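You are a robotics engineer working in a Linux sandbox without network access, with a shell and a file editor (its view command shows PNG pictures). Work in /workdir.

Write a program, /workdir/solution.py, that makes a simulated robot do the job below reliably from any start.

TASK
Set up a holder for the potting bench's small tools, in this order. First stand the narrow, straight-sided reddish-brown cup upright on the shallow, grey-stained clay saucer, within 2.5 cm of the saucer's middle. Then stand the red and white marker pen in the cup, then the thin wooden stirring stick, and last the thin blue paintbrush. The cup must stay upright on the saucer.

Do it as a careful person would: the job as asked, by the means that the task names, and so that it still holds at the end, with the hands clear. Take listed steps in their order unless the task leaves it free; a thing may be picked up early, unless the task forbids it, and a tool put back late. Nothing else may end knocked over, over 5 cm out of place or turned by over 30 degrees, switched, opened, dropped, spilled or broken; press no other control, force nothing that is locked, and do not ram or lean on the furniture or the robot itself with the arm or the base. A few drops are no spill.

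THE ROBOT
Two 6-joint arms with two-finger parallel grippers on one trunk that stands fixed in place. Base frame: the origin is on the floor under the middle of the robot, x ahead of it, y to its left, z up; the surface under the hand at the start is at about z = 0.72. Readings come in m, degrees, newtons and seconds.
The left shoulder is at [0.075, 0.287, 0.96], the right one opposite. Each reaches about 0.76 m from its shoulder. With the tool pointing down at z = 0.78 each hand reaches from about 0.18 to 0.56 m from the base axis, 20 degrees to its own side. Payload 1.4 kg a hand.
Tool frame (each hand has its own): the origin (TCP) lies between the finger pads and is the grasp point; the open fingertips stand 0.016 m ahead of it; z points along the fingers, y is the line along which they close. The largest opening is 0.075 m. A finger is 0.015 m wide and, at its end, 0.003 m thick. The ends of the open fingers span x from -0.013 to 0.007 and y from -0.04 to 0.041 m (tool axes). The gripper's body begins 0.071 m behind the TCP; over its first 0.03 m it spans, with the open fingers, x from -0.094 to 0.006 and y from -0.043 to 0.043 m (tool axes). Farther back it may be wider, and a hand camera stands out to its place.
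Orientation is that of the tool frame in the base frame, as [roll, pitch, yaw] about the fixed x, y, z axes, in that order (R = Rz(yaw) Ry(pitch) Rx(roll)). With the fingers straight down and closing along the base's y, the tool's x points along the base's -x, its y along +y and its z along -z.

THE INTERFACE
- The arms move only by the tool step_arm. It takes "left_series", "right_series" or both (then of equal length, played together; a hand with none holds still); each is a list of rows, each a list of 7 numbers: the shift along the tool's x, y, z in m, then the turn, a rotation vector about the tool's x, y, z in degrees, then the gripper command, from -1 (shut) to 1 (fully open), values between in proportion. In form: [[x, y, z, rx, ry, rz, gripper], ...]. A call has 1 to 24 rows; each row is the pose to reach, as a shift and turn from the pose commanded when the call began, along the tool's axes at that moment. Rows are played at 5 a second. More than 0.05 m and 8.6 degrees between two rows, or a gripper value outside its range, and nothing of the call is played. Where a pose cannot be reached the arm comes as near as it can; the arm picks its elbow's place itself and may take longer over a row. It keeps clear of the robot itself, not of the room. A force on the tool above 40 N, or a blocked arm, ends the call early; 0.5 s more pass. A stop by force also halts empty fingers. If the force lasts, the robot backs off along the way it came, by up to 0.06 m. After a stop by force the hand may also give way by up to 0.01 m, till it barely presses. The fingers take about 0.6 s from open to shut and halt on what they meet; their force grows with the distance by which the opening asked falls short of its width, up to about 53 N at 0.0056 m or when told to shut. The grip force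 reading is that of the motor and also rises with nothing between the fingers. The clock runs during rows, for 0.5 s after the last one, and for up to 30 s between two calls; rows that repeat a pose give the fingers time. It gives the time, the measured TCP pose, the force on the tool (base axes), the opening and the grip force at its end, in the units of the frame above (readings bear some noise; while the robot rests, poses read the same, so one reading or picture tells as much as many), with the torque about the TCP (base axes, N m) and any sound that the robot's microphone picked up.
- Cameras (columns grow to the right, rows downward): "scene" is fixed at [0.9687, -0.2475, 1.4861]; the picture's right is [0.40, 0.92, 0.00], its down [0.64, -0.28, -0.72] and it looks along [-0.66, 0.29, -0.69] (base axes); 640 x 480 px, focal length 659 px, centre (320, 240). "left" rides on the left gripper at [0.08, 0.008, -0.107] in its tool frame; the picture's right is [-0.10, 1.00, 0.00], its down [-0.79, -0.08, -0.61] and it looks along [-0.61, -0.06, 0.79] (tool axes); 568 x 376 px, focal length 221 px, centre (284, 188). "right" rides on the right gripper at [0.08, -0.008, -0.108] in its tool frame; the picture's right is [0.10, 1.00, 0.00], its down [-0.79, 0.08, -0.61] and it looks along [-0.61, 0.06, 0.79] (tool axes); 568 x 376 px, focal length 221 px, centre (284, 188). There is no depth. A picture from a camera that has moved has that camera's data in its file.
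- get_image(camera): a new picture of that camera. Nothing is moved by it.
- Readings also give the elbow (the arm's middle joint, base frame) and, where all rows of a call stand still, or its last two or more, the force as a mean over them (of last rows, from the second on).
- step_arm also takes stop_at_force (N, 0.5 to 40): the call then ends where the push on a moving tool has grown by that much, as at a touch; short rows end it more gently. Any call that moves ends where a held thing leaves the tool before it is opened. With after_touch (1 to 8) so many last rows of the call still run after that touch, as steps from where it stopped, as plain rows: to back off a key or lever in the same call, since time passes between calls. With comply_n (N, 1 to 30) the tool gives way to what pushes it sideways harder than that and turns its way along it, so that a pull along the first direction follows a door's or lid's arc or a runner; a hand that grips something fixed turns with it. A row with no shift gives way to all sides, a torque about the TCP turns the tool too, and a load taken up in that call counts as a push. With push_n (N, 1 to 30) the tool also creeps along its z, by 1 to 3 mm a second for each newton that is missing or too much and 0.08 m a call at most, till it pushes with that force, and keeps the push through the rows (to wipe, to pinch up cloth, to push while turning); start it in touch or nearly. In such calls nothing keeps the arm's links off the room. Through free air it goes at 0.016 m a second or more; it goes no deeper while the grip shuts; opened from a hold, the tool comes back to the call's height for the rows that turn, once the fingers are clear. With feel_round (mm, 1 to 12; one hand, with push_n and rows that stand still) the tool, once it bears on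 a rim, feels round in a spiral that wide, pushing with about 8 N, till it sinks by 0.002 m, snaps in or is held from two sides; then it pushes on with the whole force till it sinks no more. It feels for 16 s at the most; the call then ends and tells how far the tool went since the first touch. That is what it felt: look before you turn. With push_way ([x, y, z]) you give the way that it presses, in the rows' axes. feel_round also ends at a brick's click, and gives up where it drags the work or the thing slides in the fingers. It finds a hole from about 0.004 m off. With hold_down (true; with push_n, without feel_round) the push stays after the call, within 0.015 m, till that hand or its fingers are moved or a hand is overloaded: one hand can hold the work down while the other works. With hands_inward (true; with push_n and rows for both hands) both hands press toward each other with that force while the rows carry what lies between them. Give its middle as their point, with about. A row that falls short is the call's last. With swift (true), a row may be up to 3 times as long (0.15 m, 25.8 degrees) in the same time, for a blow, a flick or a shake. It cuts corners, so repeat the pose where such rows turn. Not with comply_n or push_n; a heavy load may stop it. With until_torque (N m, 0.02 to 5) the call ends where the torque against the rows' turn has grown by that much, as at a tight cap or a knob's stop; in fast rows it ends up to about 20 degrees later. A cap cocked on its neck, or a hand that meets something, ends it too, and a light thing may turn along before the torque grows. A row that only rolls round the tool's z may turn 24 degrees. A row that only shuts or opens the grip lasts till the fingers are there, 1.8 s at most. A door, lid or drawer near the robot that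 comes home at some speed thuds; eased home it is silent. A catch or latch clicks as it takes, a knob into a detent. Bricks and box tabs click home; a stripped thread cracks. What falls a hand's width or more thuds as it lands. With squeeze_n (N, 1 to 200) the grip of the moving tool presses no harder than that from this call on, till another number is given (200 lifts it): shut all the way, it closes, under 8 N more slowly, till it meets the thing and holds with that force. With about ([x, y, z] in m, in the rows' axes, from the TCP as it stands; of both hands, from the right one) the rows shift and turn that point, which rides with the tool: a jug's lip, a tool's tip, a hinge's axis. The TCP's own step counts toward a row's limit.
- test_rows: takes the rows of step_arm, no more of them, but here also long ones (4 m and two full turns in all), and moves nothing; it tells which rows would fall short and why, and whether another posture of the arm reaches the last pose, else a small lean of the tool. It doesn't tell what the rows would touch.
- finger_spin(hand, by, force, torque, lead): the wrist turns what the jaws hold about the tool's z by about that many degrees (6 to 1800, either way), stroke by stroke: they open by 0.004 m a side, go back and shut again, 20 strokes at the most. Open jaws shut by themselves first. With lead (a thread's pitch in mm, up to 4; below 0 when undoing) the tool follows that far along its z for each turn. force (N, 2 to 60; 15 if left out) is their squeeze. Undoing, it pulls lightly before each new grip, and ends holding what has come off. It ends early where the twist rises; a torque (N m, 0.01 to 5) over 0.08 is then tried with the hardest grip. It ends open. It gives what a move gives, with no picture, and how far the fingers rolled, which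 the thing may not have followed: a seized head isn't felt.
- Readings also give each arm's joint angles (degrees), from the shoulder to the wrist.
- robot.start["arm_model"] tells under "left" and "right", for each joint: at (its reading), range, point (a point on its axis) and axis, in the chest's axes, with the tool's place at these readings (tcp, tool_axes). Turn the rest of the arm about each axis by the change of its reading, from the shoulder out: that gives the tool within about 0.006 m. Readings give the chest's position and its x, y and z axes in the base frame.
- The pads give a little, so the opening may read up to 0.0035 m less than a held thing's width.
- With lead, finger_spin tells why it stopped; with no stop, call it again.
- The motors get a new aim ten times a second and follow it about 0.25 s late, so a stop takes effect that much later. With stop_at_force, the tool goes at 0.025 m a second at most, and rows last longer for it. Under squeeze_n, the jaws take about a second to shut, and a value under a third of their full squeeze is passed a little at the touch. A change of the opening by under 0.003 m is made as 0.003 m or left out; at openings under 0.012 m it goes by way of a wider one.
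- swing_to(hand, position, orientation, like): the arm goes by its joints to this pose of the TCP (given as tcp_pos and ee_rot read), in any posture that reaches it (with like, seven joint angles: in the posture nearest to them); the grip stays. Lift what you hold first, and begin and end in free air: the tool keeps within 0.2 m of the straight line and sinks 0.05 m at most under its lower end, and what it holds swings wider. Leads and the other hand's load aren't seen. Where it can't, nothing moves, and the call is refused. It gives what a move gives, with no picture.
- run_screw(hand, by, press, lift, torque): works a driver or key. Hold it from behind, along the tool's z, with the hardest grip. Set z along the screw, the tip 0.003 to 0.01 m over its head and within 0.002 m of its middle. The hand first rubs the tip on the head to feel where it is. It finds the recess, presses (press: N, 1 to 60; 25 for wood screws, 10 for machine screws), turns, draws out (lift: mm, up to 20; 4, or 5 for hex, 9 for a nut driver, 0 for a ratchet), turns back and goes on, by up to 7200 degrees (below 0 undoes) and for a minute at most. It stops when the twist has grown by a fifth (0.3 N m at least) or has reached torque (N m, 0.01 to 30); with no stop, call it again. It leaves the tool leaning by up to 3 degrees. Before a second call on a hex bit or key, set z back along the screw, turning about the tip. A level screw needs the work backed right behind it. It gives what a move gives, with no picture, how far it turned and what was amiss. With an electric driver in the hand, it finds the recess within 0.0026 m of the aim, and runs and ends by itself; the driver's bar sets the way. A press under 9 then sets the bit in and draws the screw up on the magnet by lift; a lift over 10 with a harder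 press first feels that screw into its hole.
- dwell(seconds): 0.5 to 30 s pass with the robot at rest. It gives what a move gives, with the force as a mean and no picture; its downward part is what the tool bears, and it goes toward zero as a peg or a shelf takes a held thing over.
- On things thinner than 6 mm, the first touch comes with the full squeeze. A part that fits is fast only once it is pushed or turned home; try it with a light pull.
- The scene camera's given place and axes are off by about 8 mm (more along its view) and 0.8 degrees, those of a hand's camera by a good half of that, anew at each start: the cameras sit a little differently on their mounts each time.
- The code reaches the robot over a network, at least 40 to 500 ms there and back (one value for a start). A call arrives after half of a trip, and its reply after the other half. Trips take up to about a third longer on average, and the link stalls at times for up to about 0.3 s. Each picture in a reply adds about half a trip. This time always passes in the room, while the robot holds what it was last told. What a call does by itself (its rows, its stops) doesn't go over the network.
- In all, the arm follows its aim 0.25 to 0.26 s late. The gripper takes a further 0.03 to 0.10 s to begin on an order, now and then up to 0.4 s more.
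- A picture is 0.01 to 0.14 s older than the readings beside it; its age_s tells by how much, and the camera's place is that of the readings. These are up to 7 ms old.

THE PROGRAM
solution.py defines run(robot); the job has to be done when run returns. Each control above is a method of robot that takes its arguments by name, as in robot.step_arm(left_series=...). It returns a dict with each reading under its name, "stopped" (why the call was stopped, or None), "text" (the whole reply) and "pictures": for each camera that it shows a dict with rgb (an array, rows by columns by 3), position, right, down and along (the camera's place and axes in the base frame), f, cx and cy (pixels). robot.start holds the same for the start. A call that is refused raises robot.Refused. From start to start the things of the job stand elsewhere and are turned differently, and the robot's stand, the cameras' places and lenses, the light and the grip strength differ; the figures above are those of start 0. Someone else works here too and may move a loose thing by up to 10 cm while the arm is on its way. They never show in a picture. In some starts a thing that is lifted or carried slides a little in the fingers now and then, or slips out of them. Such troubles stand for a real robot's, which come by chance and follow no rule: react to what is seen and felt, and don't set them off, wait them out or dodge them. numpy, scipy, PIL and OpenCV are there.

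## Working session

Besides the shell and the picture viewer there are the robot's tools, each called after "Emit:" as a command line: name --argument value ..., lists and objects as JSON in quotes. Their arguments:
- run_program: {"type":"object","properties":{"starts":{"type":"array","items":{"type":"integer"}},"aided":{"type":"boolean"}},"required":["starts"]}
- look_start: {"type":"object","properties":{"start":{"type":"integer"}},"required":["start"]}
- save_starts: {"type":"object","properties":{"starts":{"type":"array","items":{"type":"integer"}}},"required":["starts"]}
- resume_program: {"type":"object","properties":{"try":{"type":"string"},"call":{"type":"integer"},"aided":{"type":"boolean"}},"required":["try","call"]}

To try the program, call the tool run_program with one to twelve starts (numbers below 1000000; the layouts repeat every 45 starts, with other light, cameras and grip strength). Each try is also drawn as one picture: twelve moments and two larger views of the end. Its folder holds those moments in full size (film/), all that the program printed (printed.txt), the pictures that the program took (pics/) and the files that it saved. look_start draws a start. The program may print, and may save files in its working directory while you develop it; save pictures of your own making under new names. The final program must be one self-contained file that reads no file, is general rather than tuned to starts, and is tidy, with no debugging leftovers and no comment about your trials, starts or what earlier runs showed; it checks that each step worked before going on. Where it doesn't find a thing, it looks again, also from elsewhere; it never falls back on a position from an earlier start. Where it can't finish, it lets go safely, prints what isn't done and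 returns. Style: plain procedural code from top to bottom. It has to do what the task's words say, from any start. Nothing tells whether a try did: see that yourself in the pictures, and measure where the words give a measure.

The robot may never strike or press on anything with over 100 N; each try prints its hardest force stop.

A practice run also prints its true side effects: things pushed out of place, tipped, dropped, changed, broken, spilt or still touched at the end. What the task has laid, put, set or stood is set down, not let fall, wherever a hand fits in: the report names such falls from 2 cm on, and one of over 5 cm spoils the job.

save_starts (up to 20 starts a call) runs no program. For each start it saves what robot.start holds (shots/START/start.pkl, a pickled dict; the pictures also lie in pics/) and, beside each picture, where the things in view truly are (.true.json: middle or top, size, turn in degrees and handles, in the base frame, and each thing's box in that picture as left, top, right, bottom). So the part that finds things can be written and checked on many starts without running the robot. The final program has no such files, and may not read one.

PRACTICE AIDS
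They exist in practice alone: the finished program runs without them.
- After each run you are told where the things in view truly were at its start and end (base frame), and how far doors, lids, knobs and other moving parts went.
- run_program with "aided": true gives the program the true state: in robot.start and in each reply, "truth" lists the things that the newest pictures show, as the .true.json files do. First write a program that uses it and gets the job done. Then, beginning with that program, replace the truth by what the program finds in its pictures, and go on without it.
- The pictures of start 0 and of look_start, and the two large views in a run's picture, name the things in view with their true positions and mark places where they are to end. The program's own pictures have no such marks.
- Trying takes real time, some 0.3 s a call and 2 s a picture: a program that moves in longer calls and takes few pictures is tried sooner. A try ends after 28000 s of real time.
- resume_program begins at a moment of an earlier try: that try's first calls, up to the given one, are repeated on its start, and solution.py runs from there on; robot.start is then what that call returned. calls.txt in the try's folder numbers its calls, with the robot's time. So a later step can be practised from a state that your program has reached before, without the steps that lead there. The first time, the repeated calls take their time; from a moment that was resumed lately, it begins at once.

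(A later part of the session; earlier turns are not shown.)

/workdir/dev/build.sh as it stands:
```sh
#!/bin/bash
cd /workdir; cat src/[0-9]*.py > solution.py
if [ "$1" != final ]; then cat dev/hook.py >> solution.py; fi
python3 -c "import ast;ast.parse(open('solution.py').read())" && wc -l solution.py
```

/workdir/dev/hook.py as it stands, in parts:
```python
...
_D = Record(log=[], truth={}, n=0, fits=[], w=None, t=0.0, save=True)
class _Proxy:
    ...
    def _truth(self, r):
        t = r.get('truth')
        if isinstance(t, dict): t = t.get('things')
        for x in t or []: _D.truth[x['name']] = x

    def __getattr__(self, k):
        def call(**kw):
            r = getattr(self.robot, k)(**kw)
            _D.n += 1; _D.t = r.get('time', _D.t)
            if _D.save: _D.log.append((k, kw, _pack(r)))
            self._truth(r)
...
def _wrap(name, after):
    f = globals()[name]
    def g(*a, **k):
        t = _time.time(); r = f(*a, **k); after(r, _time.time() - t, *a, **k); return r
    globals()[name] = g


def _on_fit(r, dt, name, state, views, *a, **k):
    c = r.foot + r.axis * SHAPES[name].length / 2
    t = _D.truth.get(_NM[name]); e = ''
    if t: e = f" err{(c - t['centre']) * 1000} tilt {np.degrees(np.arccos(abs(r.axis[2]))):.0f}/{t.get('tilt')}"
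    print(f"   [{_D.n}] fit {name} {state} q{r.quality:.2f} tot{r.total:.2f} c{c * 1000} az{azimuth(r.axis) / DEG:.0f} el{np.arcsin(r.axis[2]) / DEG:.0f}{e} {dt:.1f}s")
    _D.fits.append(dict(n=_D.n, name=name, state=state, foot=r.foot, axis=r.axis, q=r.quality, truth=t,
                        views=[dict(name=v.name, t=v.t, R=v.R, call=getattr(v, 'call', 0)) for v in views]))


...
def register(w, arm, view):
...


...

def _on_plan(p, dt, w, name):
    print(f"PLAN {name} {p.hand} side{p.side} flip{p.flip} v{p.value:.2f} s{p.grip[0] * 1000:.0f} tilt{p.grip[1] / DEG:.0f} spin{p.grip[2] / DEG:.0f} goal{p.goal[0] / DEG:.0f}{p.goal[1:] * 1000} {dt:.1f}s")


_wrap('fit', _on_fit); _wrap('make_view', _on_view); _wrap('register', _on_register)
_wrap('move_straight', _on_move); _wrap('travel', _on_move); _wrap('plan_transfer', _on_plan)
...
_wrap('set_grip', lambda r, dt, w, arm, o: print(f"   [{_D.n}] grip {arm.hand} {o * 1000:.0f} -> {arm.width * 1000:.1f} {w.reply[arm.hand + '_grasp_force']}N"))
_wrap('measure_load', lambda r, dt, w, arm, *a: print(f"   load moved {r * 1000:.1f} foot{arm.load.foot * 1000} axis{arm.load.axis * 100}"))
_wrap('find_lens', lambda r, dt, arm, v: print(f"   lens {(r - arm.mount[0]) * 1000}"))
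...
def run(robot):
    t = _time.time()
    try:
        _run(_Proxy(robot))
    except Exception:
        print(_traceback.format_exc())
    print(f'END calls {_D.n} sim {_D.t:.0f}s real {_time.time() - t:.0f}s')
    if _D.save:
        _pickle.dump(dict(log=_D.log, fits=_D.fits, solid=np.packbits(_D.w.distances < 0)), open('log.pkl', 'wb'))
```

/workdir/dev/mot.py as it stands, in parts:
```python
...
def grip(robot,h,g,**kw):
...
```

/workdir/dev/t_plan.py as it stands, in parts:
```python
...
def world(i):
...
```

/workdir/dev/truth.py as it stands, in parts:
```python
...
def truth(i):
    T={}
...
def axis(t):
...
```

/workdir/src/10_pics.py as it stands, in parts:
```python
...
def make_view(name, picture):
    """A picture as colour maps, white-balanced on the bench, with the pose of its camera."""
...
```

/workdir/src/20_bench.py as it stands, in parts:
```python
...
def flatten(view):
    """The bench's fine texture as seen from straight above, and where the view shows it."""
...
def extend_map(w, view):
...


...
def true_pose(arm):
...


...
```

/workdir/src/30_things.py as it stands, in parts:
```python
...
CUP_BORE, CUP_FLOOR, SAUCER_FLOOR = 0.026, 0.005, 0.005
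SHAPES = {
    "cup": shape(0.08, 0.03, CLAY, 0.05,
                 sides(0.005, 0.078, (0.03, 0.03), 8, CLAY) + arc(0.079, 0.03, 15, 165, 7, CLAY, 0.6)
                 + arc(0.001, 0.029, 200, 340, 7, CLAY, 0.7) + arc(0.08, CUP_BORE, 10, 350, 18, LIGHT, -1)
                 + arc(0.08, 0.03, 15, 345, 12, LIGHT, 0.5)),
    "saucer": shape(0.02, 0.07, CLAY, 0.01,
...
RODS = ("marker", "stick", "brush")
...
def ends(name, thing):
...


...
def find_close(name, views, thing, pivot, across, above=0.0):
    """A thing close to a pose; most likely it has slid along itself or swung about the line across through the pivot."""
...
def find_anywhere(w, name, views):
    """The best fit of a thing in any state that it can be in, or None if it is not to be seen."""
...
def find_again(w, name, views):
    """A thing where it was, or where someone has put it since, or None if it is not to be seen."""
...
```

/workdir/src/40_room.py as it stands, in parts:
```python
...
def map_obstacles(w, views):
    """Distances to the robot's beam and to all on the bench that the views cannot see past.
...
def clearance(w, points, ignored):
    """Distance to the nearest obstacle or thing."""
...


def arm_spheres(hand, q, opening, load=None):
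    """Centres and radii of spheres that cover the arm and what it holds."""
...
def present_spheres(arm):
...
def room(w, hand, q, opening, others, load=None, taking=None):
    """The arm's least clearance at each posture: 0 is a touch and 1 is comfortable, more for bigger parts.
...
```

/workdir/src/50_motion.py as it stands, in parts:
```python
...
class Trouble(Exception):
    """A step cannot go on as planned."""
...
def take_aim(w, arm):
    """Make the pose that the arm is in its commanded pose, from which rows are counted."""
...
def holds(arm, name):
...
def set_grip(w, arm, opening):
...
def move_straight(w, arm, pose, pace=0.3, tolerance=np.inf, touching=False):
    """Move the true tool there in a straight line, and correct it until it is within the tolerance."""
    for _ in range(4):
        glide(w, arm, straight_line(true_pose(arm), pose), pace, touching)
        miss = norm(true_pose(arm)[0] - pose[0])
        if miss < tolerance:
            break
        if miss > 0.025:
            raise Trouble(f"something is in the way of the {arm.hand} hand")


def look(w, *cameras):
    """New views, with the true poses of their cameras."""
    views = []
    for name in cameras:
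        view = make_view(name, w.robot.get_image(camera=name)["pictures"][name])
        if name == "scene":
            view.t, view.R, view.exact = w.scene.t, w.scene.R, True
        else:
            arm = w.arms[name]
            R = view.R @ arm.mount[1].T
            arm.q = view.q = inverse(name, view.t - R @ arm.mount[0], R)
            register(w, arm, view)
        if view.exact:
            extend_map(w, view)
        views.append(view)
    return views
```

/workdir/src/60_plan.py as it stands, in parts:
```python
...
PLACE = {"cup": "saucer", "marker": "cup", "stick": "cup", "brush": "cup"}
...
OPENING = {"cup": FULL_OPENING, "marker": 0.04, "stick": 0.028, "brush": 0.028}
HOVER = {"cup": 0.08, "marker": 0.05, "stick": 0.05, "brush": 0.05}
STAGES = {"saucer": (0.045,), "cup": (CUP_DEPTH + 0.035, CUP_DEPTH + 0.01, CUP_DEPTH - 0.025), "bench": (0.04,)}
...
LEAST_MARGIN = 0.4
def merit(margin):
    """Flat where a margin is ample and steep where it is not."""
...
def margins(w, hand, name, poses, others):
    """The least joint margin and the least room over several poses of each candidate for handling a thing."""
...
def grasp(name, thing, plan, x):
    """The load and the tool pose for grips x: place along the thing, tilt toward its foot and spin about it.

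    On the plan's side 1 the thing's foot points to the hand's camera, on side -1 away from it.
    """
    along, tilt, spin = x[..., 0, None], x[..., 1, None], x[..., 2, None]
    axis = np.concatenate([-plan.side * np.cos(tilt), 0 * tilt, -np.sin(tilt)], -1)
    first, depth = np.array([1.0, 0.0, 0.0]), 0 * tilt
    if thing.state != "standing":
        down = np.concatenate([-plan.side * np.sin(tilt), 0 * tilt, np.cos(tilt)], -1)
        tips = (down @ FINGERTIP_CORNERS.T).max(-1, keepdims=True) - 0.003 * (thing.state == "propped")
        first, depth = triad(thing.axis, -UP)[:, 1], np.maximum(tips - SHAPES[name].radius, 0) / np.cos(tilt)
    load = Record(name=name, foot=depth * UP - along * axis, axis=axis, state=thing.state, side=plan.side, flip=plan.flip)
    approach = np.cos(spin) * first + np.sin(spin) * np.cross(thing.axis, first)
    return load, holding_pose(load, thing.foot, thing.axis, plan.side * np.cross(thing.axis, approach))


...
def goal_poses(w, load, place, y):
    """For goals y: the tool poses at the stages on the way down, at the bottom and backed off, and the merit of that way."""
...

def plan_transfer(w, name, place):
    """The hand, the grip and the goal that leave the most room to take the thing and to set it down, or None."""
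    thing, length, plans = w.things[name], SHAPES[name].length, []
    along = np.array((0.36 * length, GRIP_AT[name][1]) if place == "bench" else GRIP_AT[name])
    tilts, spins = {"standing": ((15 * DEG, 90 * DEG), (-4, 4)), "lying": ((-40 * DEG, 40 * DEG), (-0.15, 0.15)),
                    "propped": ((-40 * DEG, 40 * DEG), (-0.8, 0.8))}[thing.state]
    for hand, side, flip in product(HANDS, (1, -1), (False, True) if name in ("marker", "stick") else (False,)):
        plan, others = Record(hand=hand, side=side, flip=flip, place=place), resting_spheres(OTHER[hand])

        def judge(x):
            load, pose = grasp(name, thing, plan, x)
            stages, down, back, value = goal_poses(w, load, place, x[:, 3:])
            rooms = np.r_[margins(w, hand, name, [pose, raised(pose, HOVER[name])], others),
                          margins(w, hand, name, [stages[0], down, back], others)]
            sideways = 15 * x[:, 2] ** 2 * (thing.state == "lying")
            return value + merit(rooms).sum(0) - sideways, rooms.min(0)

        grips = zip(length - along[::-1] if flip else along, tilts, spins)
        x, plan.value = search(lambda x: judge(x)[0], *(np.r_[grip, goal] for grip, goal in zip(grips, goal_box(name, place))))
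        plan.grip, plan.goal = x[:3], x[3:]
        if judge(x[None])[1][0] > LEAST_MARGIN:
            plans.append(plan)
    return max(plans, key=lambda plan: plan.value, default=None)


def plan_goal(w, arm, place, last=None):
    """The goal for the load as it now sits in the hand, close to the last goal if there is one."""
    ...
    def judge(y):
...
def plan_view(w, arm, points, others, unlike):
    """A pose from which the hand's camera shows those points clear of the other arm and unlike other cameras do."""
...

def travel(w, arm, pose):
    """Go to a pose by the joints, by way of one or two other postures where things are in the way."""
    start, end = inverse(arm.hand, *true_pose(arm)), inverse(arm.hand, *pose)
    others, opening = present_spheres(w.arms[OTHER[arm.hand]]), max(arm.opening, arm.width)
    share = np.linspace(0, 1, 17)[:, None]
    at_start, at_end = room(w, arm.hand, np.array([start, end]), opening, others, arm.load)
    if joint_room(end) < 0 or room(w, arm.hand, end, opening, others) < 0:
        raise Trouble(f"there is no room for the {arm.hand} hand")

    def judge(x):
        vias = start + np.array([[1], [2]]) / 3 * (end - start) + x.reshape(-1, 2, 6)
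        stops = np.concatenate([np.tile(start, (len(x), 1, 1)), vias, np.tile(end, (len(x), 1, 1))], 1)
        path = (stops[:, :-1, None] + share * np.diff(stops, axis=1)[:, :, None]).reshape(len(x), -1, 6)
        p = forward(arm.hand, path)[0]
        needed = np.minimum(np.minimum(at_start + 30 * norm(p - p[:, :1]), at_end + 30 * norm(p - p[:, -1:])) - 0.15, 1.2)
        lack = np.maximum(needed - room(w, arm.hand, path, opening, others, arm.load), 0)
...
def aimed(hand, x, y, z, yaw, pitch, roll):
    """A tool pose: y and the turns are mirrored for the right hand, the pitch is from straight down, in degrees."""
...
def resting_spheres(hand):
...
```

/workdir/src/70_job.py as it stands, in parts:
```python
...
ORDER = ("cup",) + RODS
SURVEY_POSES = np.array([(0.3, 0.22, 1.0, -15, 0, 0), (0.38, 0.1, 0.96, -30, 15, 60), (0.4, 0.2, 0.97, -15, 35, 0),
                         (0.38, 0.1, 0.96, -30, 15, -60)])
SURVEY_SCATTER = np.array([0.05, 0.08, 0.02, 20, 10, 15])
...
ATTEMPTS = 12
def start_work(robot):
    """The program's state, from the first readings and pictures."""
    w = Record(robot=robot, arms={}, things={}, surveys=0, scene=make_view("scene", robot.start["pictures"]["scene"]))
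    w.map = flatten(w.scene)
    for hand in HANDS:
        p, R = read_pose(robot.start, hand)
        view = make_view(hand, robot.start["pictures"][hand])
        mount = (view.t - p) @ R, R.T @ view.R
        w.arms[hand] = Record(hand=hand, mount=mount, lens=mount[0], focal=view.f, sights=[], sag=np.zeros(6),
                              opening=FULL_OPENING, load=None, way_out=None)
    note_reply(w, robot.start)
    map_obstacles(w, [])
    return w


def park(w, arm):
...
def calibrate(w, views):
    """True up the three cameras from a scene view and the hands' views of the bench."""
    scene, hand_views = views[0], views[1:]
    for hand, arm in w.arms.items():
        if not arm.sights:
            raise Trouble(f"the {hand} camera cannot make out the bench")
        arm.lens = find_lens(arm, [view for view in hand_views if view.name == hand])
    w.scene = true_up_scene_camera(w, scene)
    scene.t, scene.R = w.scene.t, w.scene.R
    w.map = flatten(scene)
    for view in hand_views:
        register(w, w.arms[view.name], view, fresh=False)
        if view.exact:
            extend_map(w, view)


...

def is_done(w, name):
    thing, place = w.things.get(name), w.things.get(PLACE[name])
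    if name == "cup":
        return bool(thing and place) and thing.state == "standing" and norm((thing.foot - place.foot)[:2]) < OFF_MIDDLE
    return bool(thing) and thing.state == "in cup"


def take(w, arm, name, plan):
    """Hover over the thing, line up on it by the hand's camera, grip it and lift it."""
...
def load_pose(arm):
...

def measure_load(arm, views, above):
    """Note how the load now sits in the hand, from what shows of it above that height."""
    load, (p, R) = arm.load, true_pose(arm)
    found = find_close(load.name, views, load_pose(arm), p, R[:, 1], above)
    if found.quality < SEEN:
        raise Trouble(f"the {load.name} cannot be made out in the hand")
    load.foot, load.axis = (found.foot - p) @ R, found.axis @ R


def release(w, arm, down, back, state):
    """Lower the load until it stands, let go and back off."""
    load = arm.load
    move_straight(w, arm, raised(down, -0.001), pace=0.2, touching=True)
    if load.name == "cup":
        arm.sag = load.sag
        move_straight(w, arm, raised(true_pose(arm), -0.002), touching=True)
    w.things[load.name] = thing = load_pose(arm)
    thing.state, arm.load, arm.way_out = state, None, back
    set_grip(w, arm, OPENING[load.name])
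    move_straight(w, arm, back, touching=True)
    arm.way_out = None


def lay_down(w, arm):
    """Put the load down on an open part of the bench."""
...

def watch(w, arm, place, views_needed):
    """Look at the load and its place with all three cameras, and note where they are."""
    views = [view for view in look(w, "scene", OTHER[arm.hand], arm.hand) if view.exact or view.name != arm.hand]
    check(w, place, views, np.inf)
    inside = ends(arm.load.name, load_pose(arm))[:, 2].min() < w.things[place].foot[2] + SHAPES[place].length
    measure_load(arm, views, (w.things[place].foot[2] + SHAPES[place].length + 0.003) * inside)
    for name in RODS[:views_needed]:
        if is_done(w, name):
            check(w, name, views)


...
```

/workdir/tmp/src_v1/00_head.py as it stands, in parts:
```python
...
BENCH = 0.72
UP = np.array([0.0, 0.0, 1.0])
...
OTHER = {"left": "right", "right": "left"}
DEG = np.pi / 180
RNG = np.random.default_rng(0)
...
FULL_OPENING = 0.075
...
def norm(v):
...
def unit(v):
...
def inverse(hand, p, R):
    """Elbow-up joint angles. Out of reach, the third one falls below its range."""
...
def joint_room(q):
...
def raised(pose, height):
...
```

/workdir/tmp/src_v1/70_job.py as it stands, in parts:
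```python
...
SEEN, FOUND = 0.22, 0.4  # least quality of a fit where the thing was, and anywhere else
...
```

```bash
cd /workdir; cat > dev/ed.py <<'E'
def sub(f,a,b,c=1):
    f='/workdir/'+f; s=open(f).read(); assert s.count(a)>=1,(f,a); open(f,'w').write(s.replace(a,b) if c==0 else s.replace(a,b,c))
def cut(f,a,b,new):
    f='/workdir/'+f; s=open(f).read(); i=s.index(a); j=s.index(b,i) if b else len(s); open(f,'w').write(s[:i]+new+s[j:])
E
python3 - <<'E'
import sys; sys.path.insert(0,'dev')
from ed import *
f='src/50_motion.py'
sub(f,'''        if view.exact:
            extend_map(w, view)
''','')
sub(f,'''        if miss < tolerance:
            break
        if miss > 0.025:
            raise Trouble(f"something is in the way of the {arm.hand} hand")
''','''        if miss > 0.025:
            raise Trouble(f"something is in the way of the {arm.hand} hand")
        if miss < tolerance:
            break
''')
f='src/60_plan.py'
sub(f,'''axis=axis, state=thing.state, side=plan.side, flip=plan.flip)''','''axis=axis, side=plan.side, flip=plan.flip,
                  state="standing" if name == "cup" and thing.axis[2] > 0.7 else "lying")''')
cut(f,'    tilts, spins = {','    for hand, side','''    tilts = (15 * DEG if thing.state == "standing" else -40 * DEG, 90 * DEG if name == "cup" else 40 * DEG)
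    spins, level_grip = ((-0.15, 0.15), 15) if thing.state == "lying" else ((-4, 4), 3)
''')
sub(f,'''            sideways = 15 * x[:, 2] ** 2 * (thing.state == "lying")
            return value + merit(rooms).sum(0) - sideways, rooms.min(0)
''','''            return value + merit(rooms).sum(0) - level_grip * pose[1][:, 2, 1] ** 2, rooms.min(0)
''')
sub(f,'''def travel(w, arm, pose):''','''def has_room(w, arm, pose, least):
    q, others = inverse(arm.hand, *pose), present_spheres(w.arms[OTHER[arm.hand]])
    return joint_room(q) > 0 and room(w, arm.hand, q, max(arm.opening, arm.width), others) > least


def travel(w, arm, pose):''')
sub(f,'''    if joint_room(end) < 0 or room(w, arm.hand, end, opening, others) < 0:
''','''    if not has_room(w, arm, pose, 0):
''')
f='src/70_job.py'
sub(f,'''things={}, surveys=0, scene=make_view("scene", robot.start["pictures"]["scene"]))
    w.map = flatten(w.scene)
''','''things={}, busy="right", calibrated=False,
               scene=make_view("scene", robot.start["pictures"]["scene"]))
''')
sub(f,'''    map_obstacles(w, [])
''','''    map_obstacles(w, [])
    for arm in w.arms.values():
        take_aim(w, arm)
''')
cut(f,'    w.map = flatten(scene)','def is_done','''    w.map, w.calibrated = flatten(scene), True
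    for arm in w.arms.values():
        arm.sights = []
    for view in hand_views:
        register(w, w.arms[view.name], view)
        if view.exact:
            extend_map(w, view)


def survey(w, scatter):
    """Look over the bench with all cameras, and find the things and the obstacles."""
    views = look(w, "scene")
    if not w.calibrated:
        w.map = flatten(views[0])
    for hand, arm in w.arms.items():
        arm.opening = FULL_OPENING
        for numbers in SURVEY_POSES + scatter * RNG.uniform(-1, 1, SURVEY_POSES.shape):
            if has_room(w, arm, aimed(hand, *numbers), 1):
                travel(w, arm, aimed(hand, *numbers))
                views += look(w, hand)
        park(w, arm)
    if not w.calibrated:
        calibrate(w, views)
    views += look(w, "scene")
    w.things = {}
    for name in ("saucer",) + ORDER:
        found = find_anywhere(w, name, views)
        if found:
            w.things[name] = found
    spots = np.concatenate([view.points[:, :2] for arm in w.arms.values() for view in arm.sights])
    w.bare_spots = np.unique(np.round(spots / 0.02), axis=0) * 0.02
    map_obstacles(w, views)


def check(w, name, views, limit=0.015):
    """Make sure that the views show a thing within the limit of where it was, and note its pose if they settle it."""
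    old, found = w.things[name], find_again(w, name, views)
    if not found:
        old.state = "unseen"
        raise Trouble(f"the {name} is not to be seen where it should be")
    if len(views) > 1 or found.state in ("standing", "lying"):
        w.things[name] = found
    if found.state != "in cup" and norm(ends(name, found) - ends(name, old)).max() > limit:
        raise Trouble(f"the {name} has moved")


''')
cut(f,'def measure_load','def release','''def lower_end(load, pose):
    return pose[0] + pose[1] @ ends(load.name, load)[int(load.flip)]


''')
cut(f,'def watch',None,'''def watch(w, arm, place):
    """Look with all three cameras where the place is and how the load now sits in the hand."""
    load = arm.load
    views = [view for view in look(w, "scene", OTHER[arm.hand], arm.hand) if view.exact or view.name != arm.hand]
    check(w, place, views, np.inf if place == "saucer" else 0.015)
    p, R = true_pose(arm)
    found = find_close(load.name, views, load_pose(arm), p, R[:, 1], ends(place, w.things[place])[1, 2] + 0.002)
    if found.quality < SEEN:
        raise Trouble(f"the {load.name} cannot be made out in the hand")
    load.foot, load.axis = (found.foot - p) @ R, found.axis @ R
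    return views


def bring(w, arm, place, goal):
    """Carry the load to above its place and post the other hand where it sees both; returns the goal for the way down."""
    watcher, name = w.arms[OTHER[arm.hand]], arm.load.name
    for _ in range(3):
        goal = plan_goal(w, arm, place, goal)
        stages, down, back, _ = goal_poses(w, arm.load, place, goal)
        park(w, watcher)
        travel(w, arm, stages[0])
        swept = [arm_spheres(arm.hand, inverse(arm.hand, *pose), OPENING[name]) for pose in stages + [down, back]]
        points = w.things[place].foot + np.outer([SHAPES[place].length / 2, STAGES[place][0] + 0.06], UP)
        travel(w, watcher, plan_view(w, watcher, points, [np.concatenate(part) for part in zip(*swept)], [w.scene]))
        views = watch(w, arm, place)
        for rod in RODS:
            if is_done(w, rod):
                check(w, rod, views)
        goal = plan_goal(w, arm, place, goal)
        above = goal_poses(w, arm.load, place, goal)[0][0]
        if norm(above[0] - true_pose(arm)[0]) < 0.04 and has_room(w, arm, above, 0.5):
            travel(w, arm, above)
            arm.way_out = above
            return goal
    raise Trouble(f"the {name} cannot be brought to the {place}")


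def enter_cup(w, arm, goal):
    """Line the rod up just above the rim, dip it in and make sure that it is inside."""
    entry = goal_poses(w, arm.load, "cup", goal)[0][1]
    for _ in range(4):
        move_straight(w, arm, entry, pace=0.2, tolerance=0.0025)
        watch(w, arm, "cup")
        _, entry, inside = goal_poses(w, arm.load, "cup", goal)[0]
        if norm((lower_end(arm.load, entry) - lower_end(arm.load, true_pose(arm)))[:2]) < 0.004:
            break
    else:
        raise Trouble(f"the {arm.load.name} cannot be lined up with the cup")
    move_straight(w, arm, inside, pace=0.2, touching=True)
    watch(w, arm, "cup")
    offset = lower_end(arm.load, true_pose(arm)) - ends("cup", w.things["cup"])[1]
    if norm(offset[:2]) > CUP_BORE or offset[2] > -0.008:
        raise Trouble(f"the {arm.load.name} did not go into the cup")


def set_down(w, arm, place, goal):
    """Stand the load in its place, and make sure that it and all that was done before still stand."""
    name = arm.load.name
    goal = bring(w, arm, place, goal)
    if place == "cup":
        enter_cup(w, arm, goal)
    release(w, arm, *goal_poses(w, arm.load, place, goal)[1:3], "in cup" if place == "cup" else "standing")
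    views = look(w, "scene", OTHER[arm.hand])
    for placed in ORDER[:ORDER.index(name) + 1]:
        check(w, placed, views, 0.03)


def withdraw(w):
    """Back the working hand out of wherever it is, put down what it holds, and park both hands."""
    arm = w.arms[w.busy]
    if arm.load and not holds(arm, arm.load.name):
        arm.sag, arm.load = arm.load.sag, None
    if arm.way_out:
        way_out, arm.way_out = arm.way_out, None
        if not arm.load and not arm.opening:
            set_grip(w, arm, min(arm.width + 0.02, FULL_OPENING))
        move_straight(w, arm, way_out, touching=True)
    park(w, w.arms[OTHER[arm.hand]])
    if arm.load:
        lay_down(w, arm)
    park(w, arm)


def do_step(w, name):
    """Bring a thing to its place or, if no grip serves for that, lay it down in the open. Then look over all things."""
    for needed in (name, PLACE[name]):
        if needed not in w.things:
            raise Trouble(f"the {needed} is nowhere to be seen")
    plan = plan_transfer(w, name, PLACE[name]) or plan_transfer(w, name, "bench")
    if not plan:
        raise Trouble(f"no grip on the {name} is within reach and clear of other things")
    w.busy = plan.hand
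    take(w, w.arms[plan.hand], name, plan)
    if plan.place != "bench":
        set_down(w, w.arms[plan.hand], plan.place, plan.goal)
    withdraw(w)
    views = look(w, "scene")
    for other in list(w.things):
        check(w, other, views)


def do_job(w, attempt):
    survey(w, SURVEY_SCATTER * (attempt > 0))
    for name in ORDER:
        for _ in range(3):
            if not is_done(w, name):
                do_step(w, name)
        if not all(is_done(w, placed) for placed in ORDER[:ORDER.index(name) + 1]):
            raise Trouble(f"the step with the {name} has not worked")


def run(robot):
    w = start_work(robot)
    for attempt in range(ATTEMPTS + 1):
        try:
            withdraw(w)
            if attempt < ATTEMPTS:
                do_job(w, attempt)
            break
        except (Trouble, robot.Refused) as trouble:
            print(f"Interrupted: {trouble}.")
    undone = [name for name in ORDER if not is_done(w, name)]
    print(f"Not in place: {', '.join(undone)}." if undone else "The cup stands on the saucer with the three tools in it.")
''')
f='dev/hook.py'
cut(f,'def _on_plan',"_wrap('fit'",'''def _on_plan(p, dt, w, name, place):
    print(f"PLAN {name} to {place} " + (f"{p.hand} side{p.side} flip{p.flip} v{p.value:.2f} s{p.grip[0] * 1000:.0f} tilt{p.grip[1] / DEG:.0f} spin{p.grip[2] / DEG:.0f} goal{p.goal[0] / DEG:.0f}{p.goal[1:] * 1000} {dt:.1f}s" if p else 'none'))


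''')
sub(f,'''_wrap('measure_load', lambda r, dt, w, arm, *a: print(f"   load moved {r * 1000:.1f} foot{arm.load.foot * 1000} axis{arm.load.axis * 100}"))''',
'''_wrap('watch', lambda r, dt, w, arm, *a: print(f"   load foot{arm.load.foot * 1000} axis{arm.load.axis * 100}"))''')
sub(f,'''    if t: e =''','''    if t: e =''')
sub(f,'''        for x in t or []: _D.truth[x['name']] = x
''','''        for x in t or []:
            o = _D.truth.get(x['name'])
            if o and 'centre' in x and x['name'] != getattr(_D, 'held', 0):
                d = np.linalg.norm(np.array(x['centre']) - o['centre'])
                if d > 0.012: print(f"   TRUTH [{_D.n}] {x['name']} moved {d * 1000:.0f} to {x['centre']} tilt {x.get('tilt')}")
            _D.truth[x['name']] = x
''')
sub(f,'''        _pickle.dump(dict(log=_D.log, fits=_D.fits, solid=np.packbits(_D.w.distances < 0)), open('log.pkl', 'wb'))''',
'''        _pickle.dump(dict(log=_D.log, fits=_D.fits, solid=np.packbits(_D.w.distances < 0)), open('log.pkl', 'wb'))''')
f='dev/t_plan.py'
cut(f,"    return w\nif __name__",None,'''    g=np.stack(np.meshgrid(np.arange(0.28,0.7,0.02),np.arange(-0.4,0.4,0.02)),-1).reshape(-1,2)
    w.bare_spots=g[clearance(w,np.c_[g,np.full(len(g),BENCH)],None)>0.02]
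    return w
def show(i,n,w,p,t):
    load,pose=grasp(n,w.things[n],p,p.grip); st,down,back,val=goal_poses(w,load,p.place,p.goal); o=resting_spheres(OTHER[p.hand])
    m=np.r_[margins(w,p.hand,n,[(a[None],b[None]) for a,b in (pose,raised(pose,HOVER[n]))],o),margins(w,p.hand,n,[(a[None],b[None]) for a,b in (st[0],down,back)],o)][:,0]
    print(i,f'{n:6s} {p.place:6s} {p.hand[0]} {p.side:2d} {int(p.flip)} v{p.value:.2f} line{val:.2f} s{p.grip[0]*1000:.0f} tilt{p.grip[1]/DEG:.0f} spin{p.grip[2]/DEG:.0f}',m.round(1),(inverse(p.hand,*pose)/DEG).round().astype(int),(inverse(p.hand,*down)/DEG).round().astype(int),(p.goal[1:]*1000).round().astype(int),'%.1fs'%(time.time()-t),flush=True)
    return load,down
if __name__=='__main__':
  for i in map(int,sys.argv[1:]):
    w=world(i)
    for n in ORDER:
      for k in range(3):
        t=time.time()
        p=plan_transfer(w,n,PLACE[n]) or plan_transfer(w,n,'bench')
        if not p: print(i,n,'FAIL'); break
        load,down=show(i,n,w,p,t); ax=down[1]@load.axis
        if p.place=='bench': w.things[n]=Record(foot=down[0]+down[1]@load.foot,axis=ax,state=load.state); continue
        if n=='cup': w.things[n]=Record(foot=w.things['saucer'].foot+SAUCER_FLOOR*UP,axis=UP,state='standing')
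        else:
            ax=ax*np.sign(ax[2]); d=unit(ax*[1,1,0]); off=CUP_BORE-SHAPES[n].radius; c=w.things['cup']; k=0.3 if n=='marker' else 1
            w.things[n]=Record(foot=c.foot+CUP_FLOOR*UP-d*off*k,axis=unit(0.075*UP+(1+k)*off*d),state='in cup')
        break
''')
E
(OMP_NUM_THREADS=1 python3 dev/t_plan.py 3 7 10 27 > tmp/p1.txt &  OMP_NUM_THREADS=1 python3 dev/t_plan.py 31 33 37 12 > tmp/p2.txt; wait); cat tmp/p1.txt tmp/p2.txt | cut -c1-170
```

```text
3 cup    saucer l  1 0 v-0.03 line0.00 s60 tilt43 spin-28 [2.1 2.4 4.1 2.6] [-28  64  63   5   0   0] [-10  38 113 -15 -19  18] [] 2.0s
3 marker cup    l -1 0 v-0.03 line0.05 s111 tilt22 spin-1 [3.8 3.4 1.3 2.4] [-49  52  88  23  12 -31] [-35  60  77  43  63  96] [-7 -4  3 -2] 4.5s
3 stick  bench  l  1 0 v-0.56 line-0.04 s155 tilt-37 spin-1 [1.  0.6 2.5 1.3] [ -9  76  43  30 -22  30] [-37  66  65  14  13 -17] [491 -21] 8.3s
3 stick  cup    l  1 1 v-0.58 line-0.49 s52 tilt-30 spin-1 [4.3 2.4 1.3 2.5] [-40  51  92   9  11 -22] [-35  54  76  47  54  96] [  0 -18   6 -12] 4.4s
3 brush  cup    l  1 0 v-0.90 line-0.88 s135 tilt13 spin-1 [3.  2.9 2.3 3.1] [ -4  45 107  34 -12 -58] [-28  31 130 -52  39 -15] [  4 -18   4 -13] 2.8s
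7 cup    saucer r  1 0 v-0.00 line0.00 s60 tilt49 spin-35 [3.1 3.3 4.6 3.5] [  7  54  78  15 -26  34] [ 26  42 101  -4   0   0] [] 2.0s
7 marker bench  r  1 1 v-0.63 line-0.16 s11 tilt17 spin0 [2.9 0.4 1.5 2.7] [  5  37 127  33   0  -1] [ 35  33 134  11 -17 -96] [ 314 -166] 9.7s
7 marker cup    r  1 0 v-0.05 line0.08 s100 tilt9 spin2 [2.4 1.3 2.6 1.7] [ 48  32 131  20  -8 -82] [ 36  40 121 -49 -36  15] [-8  2  4 -1] 5.4s
7 stick  cup    l  1 1 v-1.14 line-0.82 s29 tilt-33 spin0 [4.4 1.8 0.9 1.1] [-15  50  96   5 -16  26] [-51  59  55  48  40 101] [-17  -9  -7  13] 3.7s
7 brush  cup    l  1 0 v-1.28 line-1.15 s137 tilt0 spin-1 [2.3 1.3 1.9 2.1] [-33  58  75  46  -1 -60] [-50  49 106 -57  46  -7] [-17   9 -10  10] 2.7s
10 cup    saucer r  1 0 v-0.00 line0.00 s52 tilt54 spin-38 [3.3 3.5 4.6 3.8] [ 10  52  81  21 -26  42] [ 36  42 101   3 -13  19] [] 2.3s
10 marker cup    r -1 1 v0.04 line0.09 s11 tilt-25 spin0 [1.7 2.1 3.2 4.4] [ 40  41 123  15 -25 -93] [ 39  27 119 -19 -26  22] [-7  3  3 -1] 4.7s
10 stick  cup    l  1 1 v-0.84 line-0.63 s21 tilt-15 spin-0 [3.5 3.  1.1 1.2] [-14  51  89  27  -8  30] [-57  57  71  43  64  96] [-16  -8  -7   3] 3.5s
10 brush  bench  l  1 0 v-0.06 line-0.04 s82 tilt-21 spin0 [2.8 2.7 2.8 3.5] [-51  39 111  24 -20  76] [-33  35 119  21  20 -76] [382 153] 7.1s
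10 brush  cup    l  1 0 v-0.99 line-0.97 s135 tilt11 spin0 [2.6 3.  2.5 3.4] [-11  50  96  41  -9 -55] [-29  33 125 -49 -37  19] [ -3  18 -10  10] 2.4s
27 cup    saucer l  1 0 v-0.02 line0.00 s60 tilt43 spin-78 [2.4 2.4 3.5 2.6] [-43  61  67  10 -25  25] [-11  33 122 -14 -29  30] [] 2.8s
27 marker cup    l -1 0 v0.04 line0.08 s111 tilt29 spin-1 [3.9 2.  1.9 2.8] [-39  45 102  15 -23  51] [-40  47  95  37  54  86] [-1 -7  1  3] 5.2s
27 stick  bench  l  1 1 v-0.14 line-0.08 s114 tilt-26 spin-1 [2.1 1.5 3.9 2.9] [-13  66  60  32 -14  29] [-51  50  92  21 -20  49] [335 -56] 8.7s
27 stick  cup    r -1 1 v-0.54 line-0.53 s35 tilt-0 spin0 [2.4 3.7 2.6 2.8] [ 49  56  79  45   0 -28] [ 55  48 100 -46 -37  16] [-17  -6  -2 -13] 5.0s
27 brush  cup    r  1 0 v-1.04 line-0.97 s184 tilt1 spin1 [2.  1.7 2.6 3.2] [63 61 69 51  1 -7] [ 54  42 103 -47 -32  10] [-17  -9  -7 -13] 2.9s
31 cup    saucer r  1 0 v-0.01 line0.00 s60 tilt48 spin-22 [3.  3.2 4.4 3.5] [ 19  55  77  14 -26  33] [38 45 97 -3  0  0] [] 2.5s
31 marker cup    r  1 0 v0.07 line0.09 s119 tilt16 spin-0 [2.4 2.6 3.1 3.5] [ 48  46 106  43  -5 -17] [ 45  35 116 -35 -29  17] [-7  2  3 -1] 5.0s
31 stick  cup    l  1 1 v-0.75 line-0.55 s37 tilt-30 spin4 [4.5 2.4 1.2 1.7] [ -8  49  96   9 -14  34] [-52  53  77  46  59 100] [-3 17  3 12] 3.1s
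31 brush  cup    r -1 0 v-2.49 line-1.31 s136 tilt1 spin-9 [2.8 0.6 0.5 0.9] [58 50 92 37  9  0] [ 56  64  73  32 -74 -97] [-19   1  -5 -14] 2.7s
33 cup    saucer r  1 0 v-0.14 line0.00 s60 tilt36 spin15 [1.4 1.5 4.2 1.8] [15 72 51  3  0  0] [ 24  42 111 -26  13 -10] [] 1.7s
33 marker cup    r  1 0 v0.06 line0.09 s101 tilt16 spin-0 [2.2 2.2 3.  2.8] [ 23  50  97  47  -6 -22] [ 35  37 117 -36 -28  15] [-7  0  3  0] 4.2s
33 stick  cup    l  1 1 v-1.08 line-0.83 s38 tilt-34 spin-3 [3.6 1.8 0.8 2.3] [ -9  57  81  15 -21  30] [ -18   68   57   42  -68 -105] [-17  -8 -12   8] 3.2s
33 brush  bench  l -1 0 v-0.07 line-0.03 s81 tilt-4 spin1 [2.  2.2 3.3 3.6] [-48  61  71  51  -3 -47] [-36  39 115  28   3  55] [339 184] 8.2s
33 brush  cup    l  1 0 v-1.18 line-1.15 s156 tilt15 spin-1 [2.2 2.8 3.5 4.3] [  3  32 134  14 -15 -85] [-45  36 108 -34  26 -11] [-19  -2 -14  -2] 2.4s
37 cup    saucer r  1 0 v-0.00 line0.00 s60 tilt57 spin-41 [4.  4.3 3.9 4.6] [-28  46  92  10  -7  11] [  9  30 117  10 -24  43] [] 2.1s
37 marker cup    r -1 1 v0.04 line0.09 s16 tilt-22 spin0 [3.2 1.9 1.9 3.9] [ 14  39 126  29 -17 -50] [ 17  16 144 -33 -44  35] [ 1  7 -1 -3] 4.1s
37 stick  cup    r  1 1 v-0.78 line-0.54 s52 tilt-25 spin4 [1.2 2.6 1.5 3. ] [  9  71  48  61 -25 100] [ 29  42 104  40 -58 -91] [-12  14   0   9] 3.6s
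37 brush  bench  r -1 0 v-0.09 line-0.03 s81 tilt-21 spin-1 [2.1 2.2 2.2 2.4] [ 32  49 103  49   5  10] [ 58  59  80  43 -21 -84] [406   1] 6.9s
37 brush  cup    r  1 0 v-1.20 line-1.13 s164 tilt4 spin0 [1.7 2.9 1.8 4.6] [29 66 60 56  4 65] [ 20  15 142 -43 -45  15] [-7 18  8 13] 2.4s
12 cup    saucer r  1 0 v-0.11 line0.00 s60 tilt37 spin17 [1.7 1.6 1.9 1.9] [18 69 57  2  0  0] [45 67 59  1  0  0] [] 1.7s
12 marker cup    r -1 1 v-0.17 line0.04 s18 tilt-1 spin0 [1.3 1.5 2.5 1.3] [26 71 49 62  0  3] [ 53  62  80 -42 -39  12] [-7  2  2 -3] 4.1s
12 stick  bench  l  1 0 v-0.26 line-0.07 s135 tilt-35 spin0 [1.6 1.1 3.  1.7] [ -8  72  51  28 -20  31] [-11  32 130   7  33 -71] [371 259] 8.4s
12 stick  cup    l -1 1 v-0.49 line-0.47 s42 tilt-23 spin-0 [2.6 2.3 3.  2.9] [-37  38 127  19  22  79] [-24  22 123 -21  22 -13] [-13 -12  -2 -13] 4.9s
12 brush  cup    r  1 0 v-0.97 line-0.85 s172 tilt5 spin1 [2.  1.2 2.3 3.6] [ 66  58  76  51  -1 -30] [ 36  57  82 -47  40  -3] [ 3 18  1 14] 2.3s
```

```bash
cd /workdir; python3 - <<'E'
import sys; sys.path.insert(0,'dev')
from ed import *
f='src/60_plan.py'
sub(f,'def plan_transfer(w, name, place):','def plan_transfer(w, name, place, least=LEAST_MARGIN):')
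sub(f,'        if judge(x[None])[1][0] > LEAST_MARGIN:\n            plans','        if judge(x[None])[1][0] > least:\n            plans')
f='src/70_job.py'
sub(f,'def do_step(w, name):','def do_step(w, name, least):')
sub(f,'plan_transfer(w, name, PLACE[name]) or plan_transfer(w, name, "bench")','plan_transfer(w, name, PLACE[name], least) or plan_transfer(w, name, "bench") or plan_transfer(w, name, PLACE[name])')
sub(f,'''        for _ in range(3):
            if not is_done(w, name):
                do_step(w, name)
''','''        for least in (0.65, LEAST_MARGIN, LEAST_MARGIN):
            if not is_done(w, name):
                do_step(w, name, least)
''')
sub('dev/hook.py','def _on_plan(p, dt, w, name, place):','def _on_plan(p, dt, w, name, place, *a):')
E
dev/build.sh; python3 -m pyflakes solution.py 2>/dev/null | head
```

```text
1417 solution.py
```

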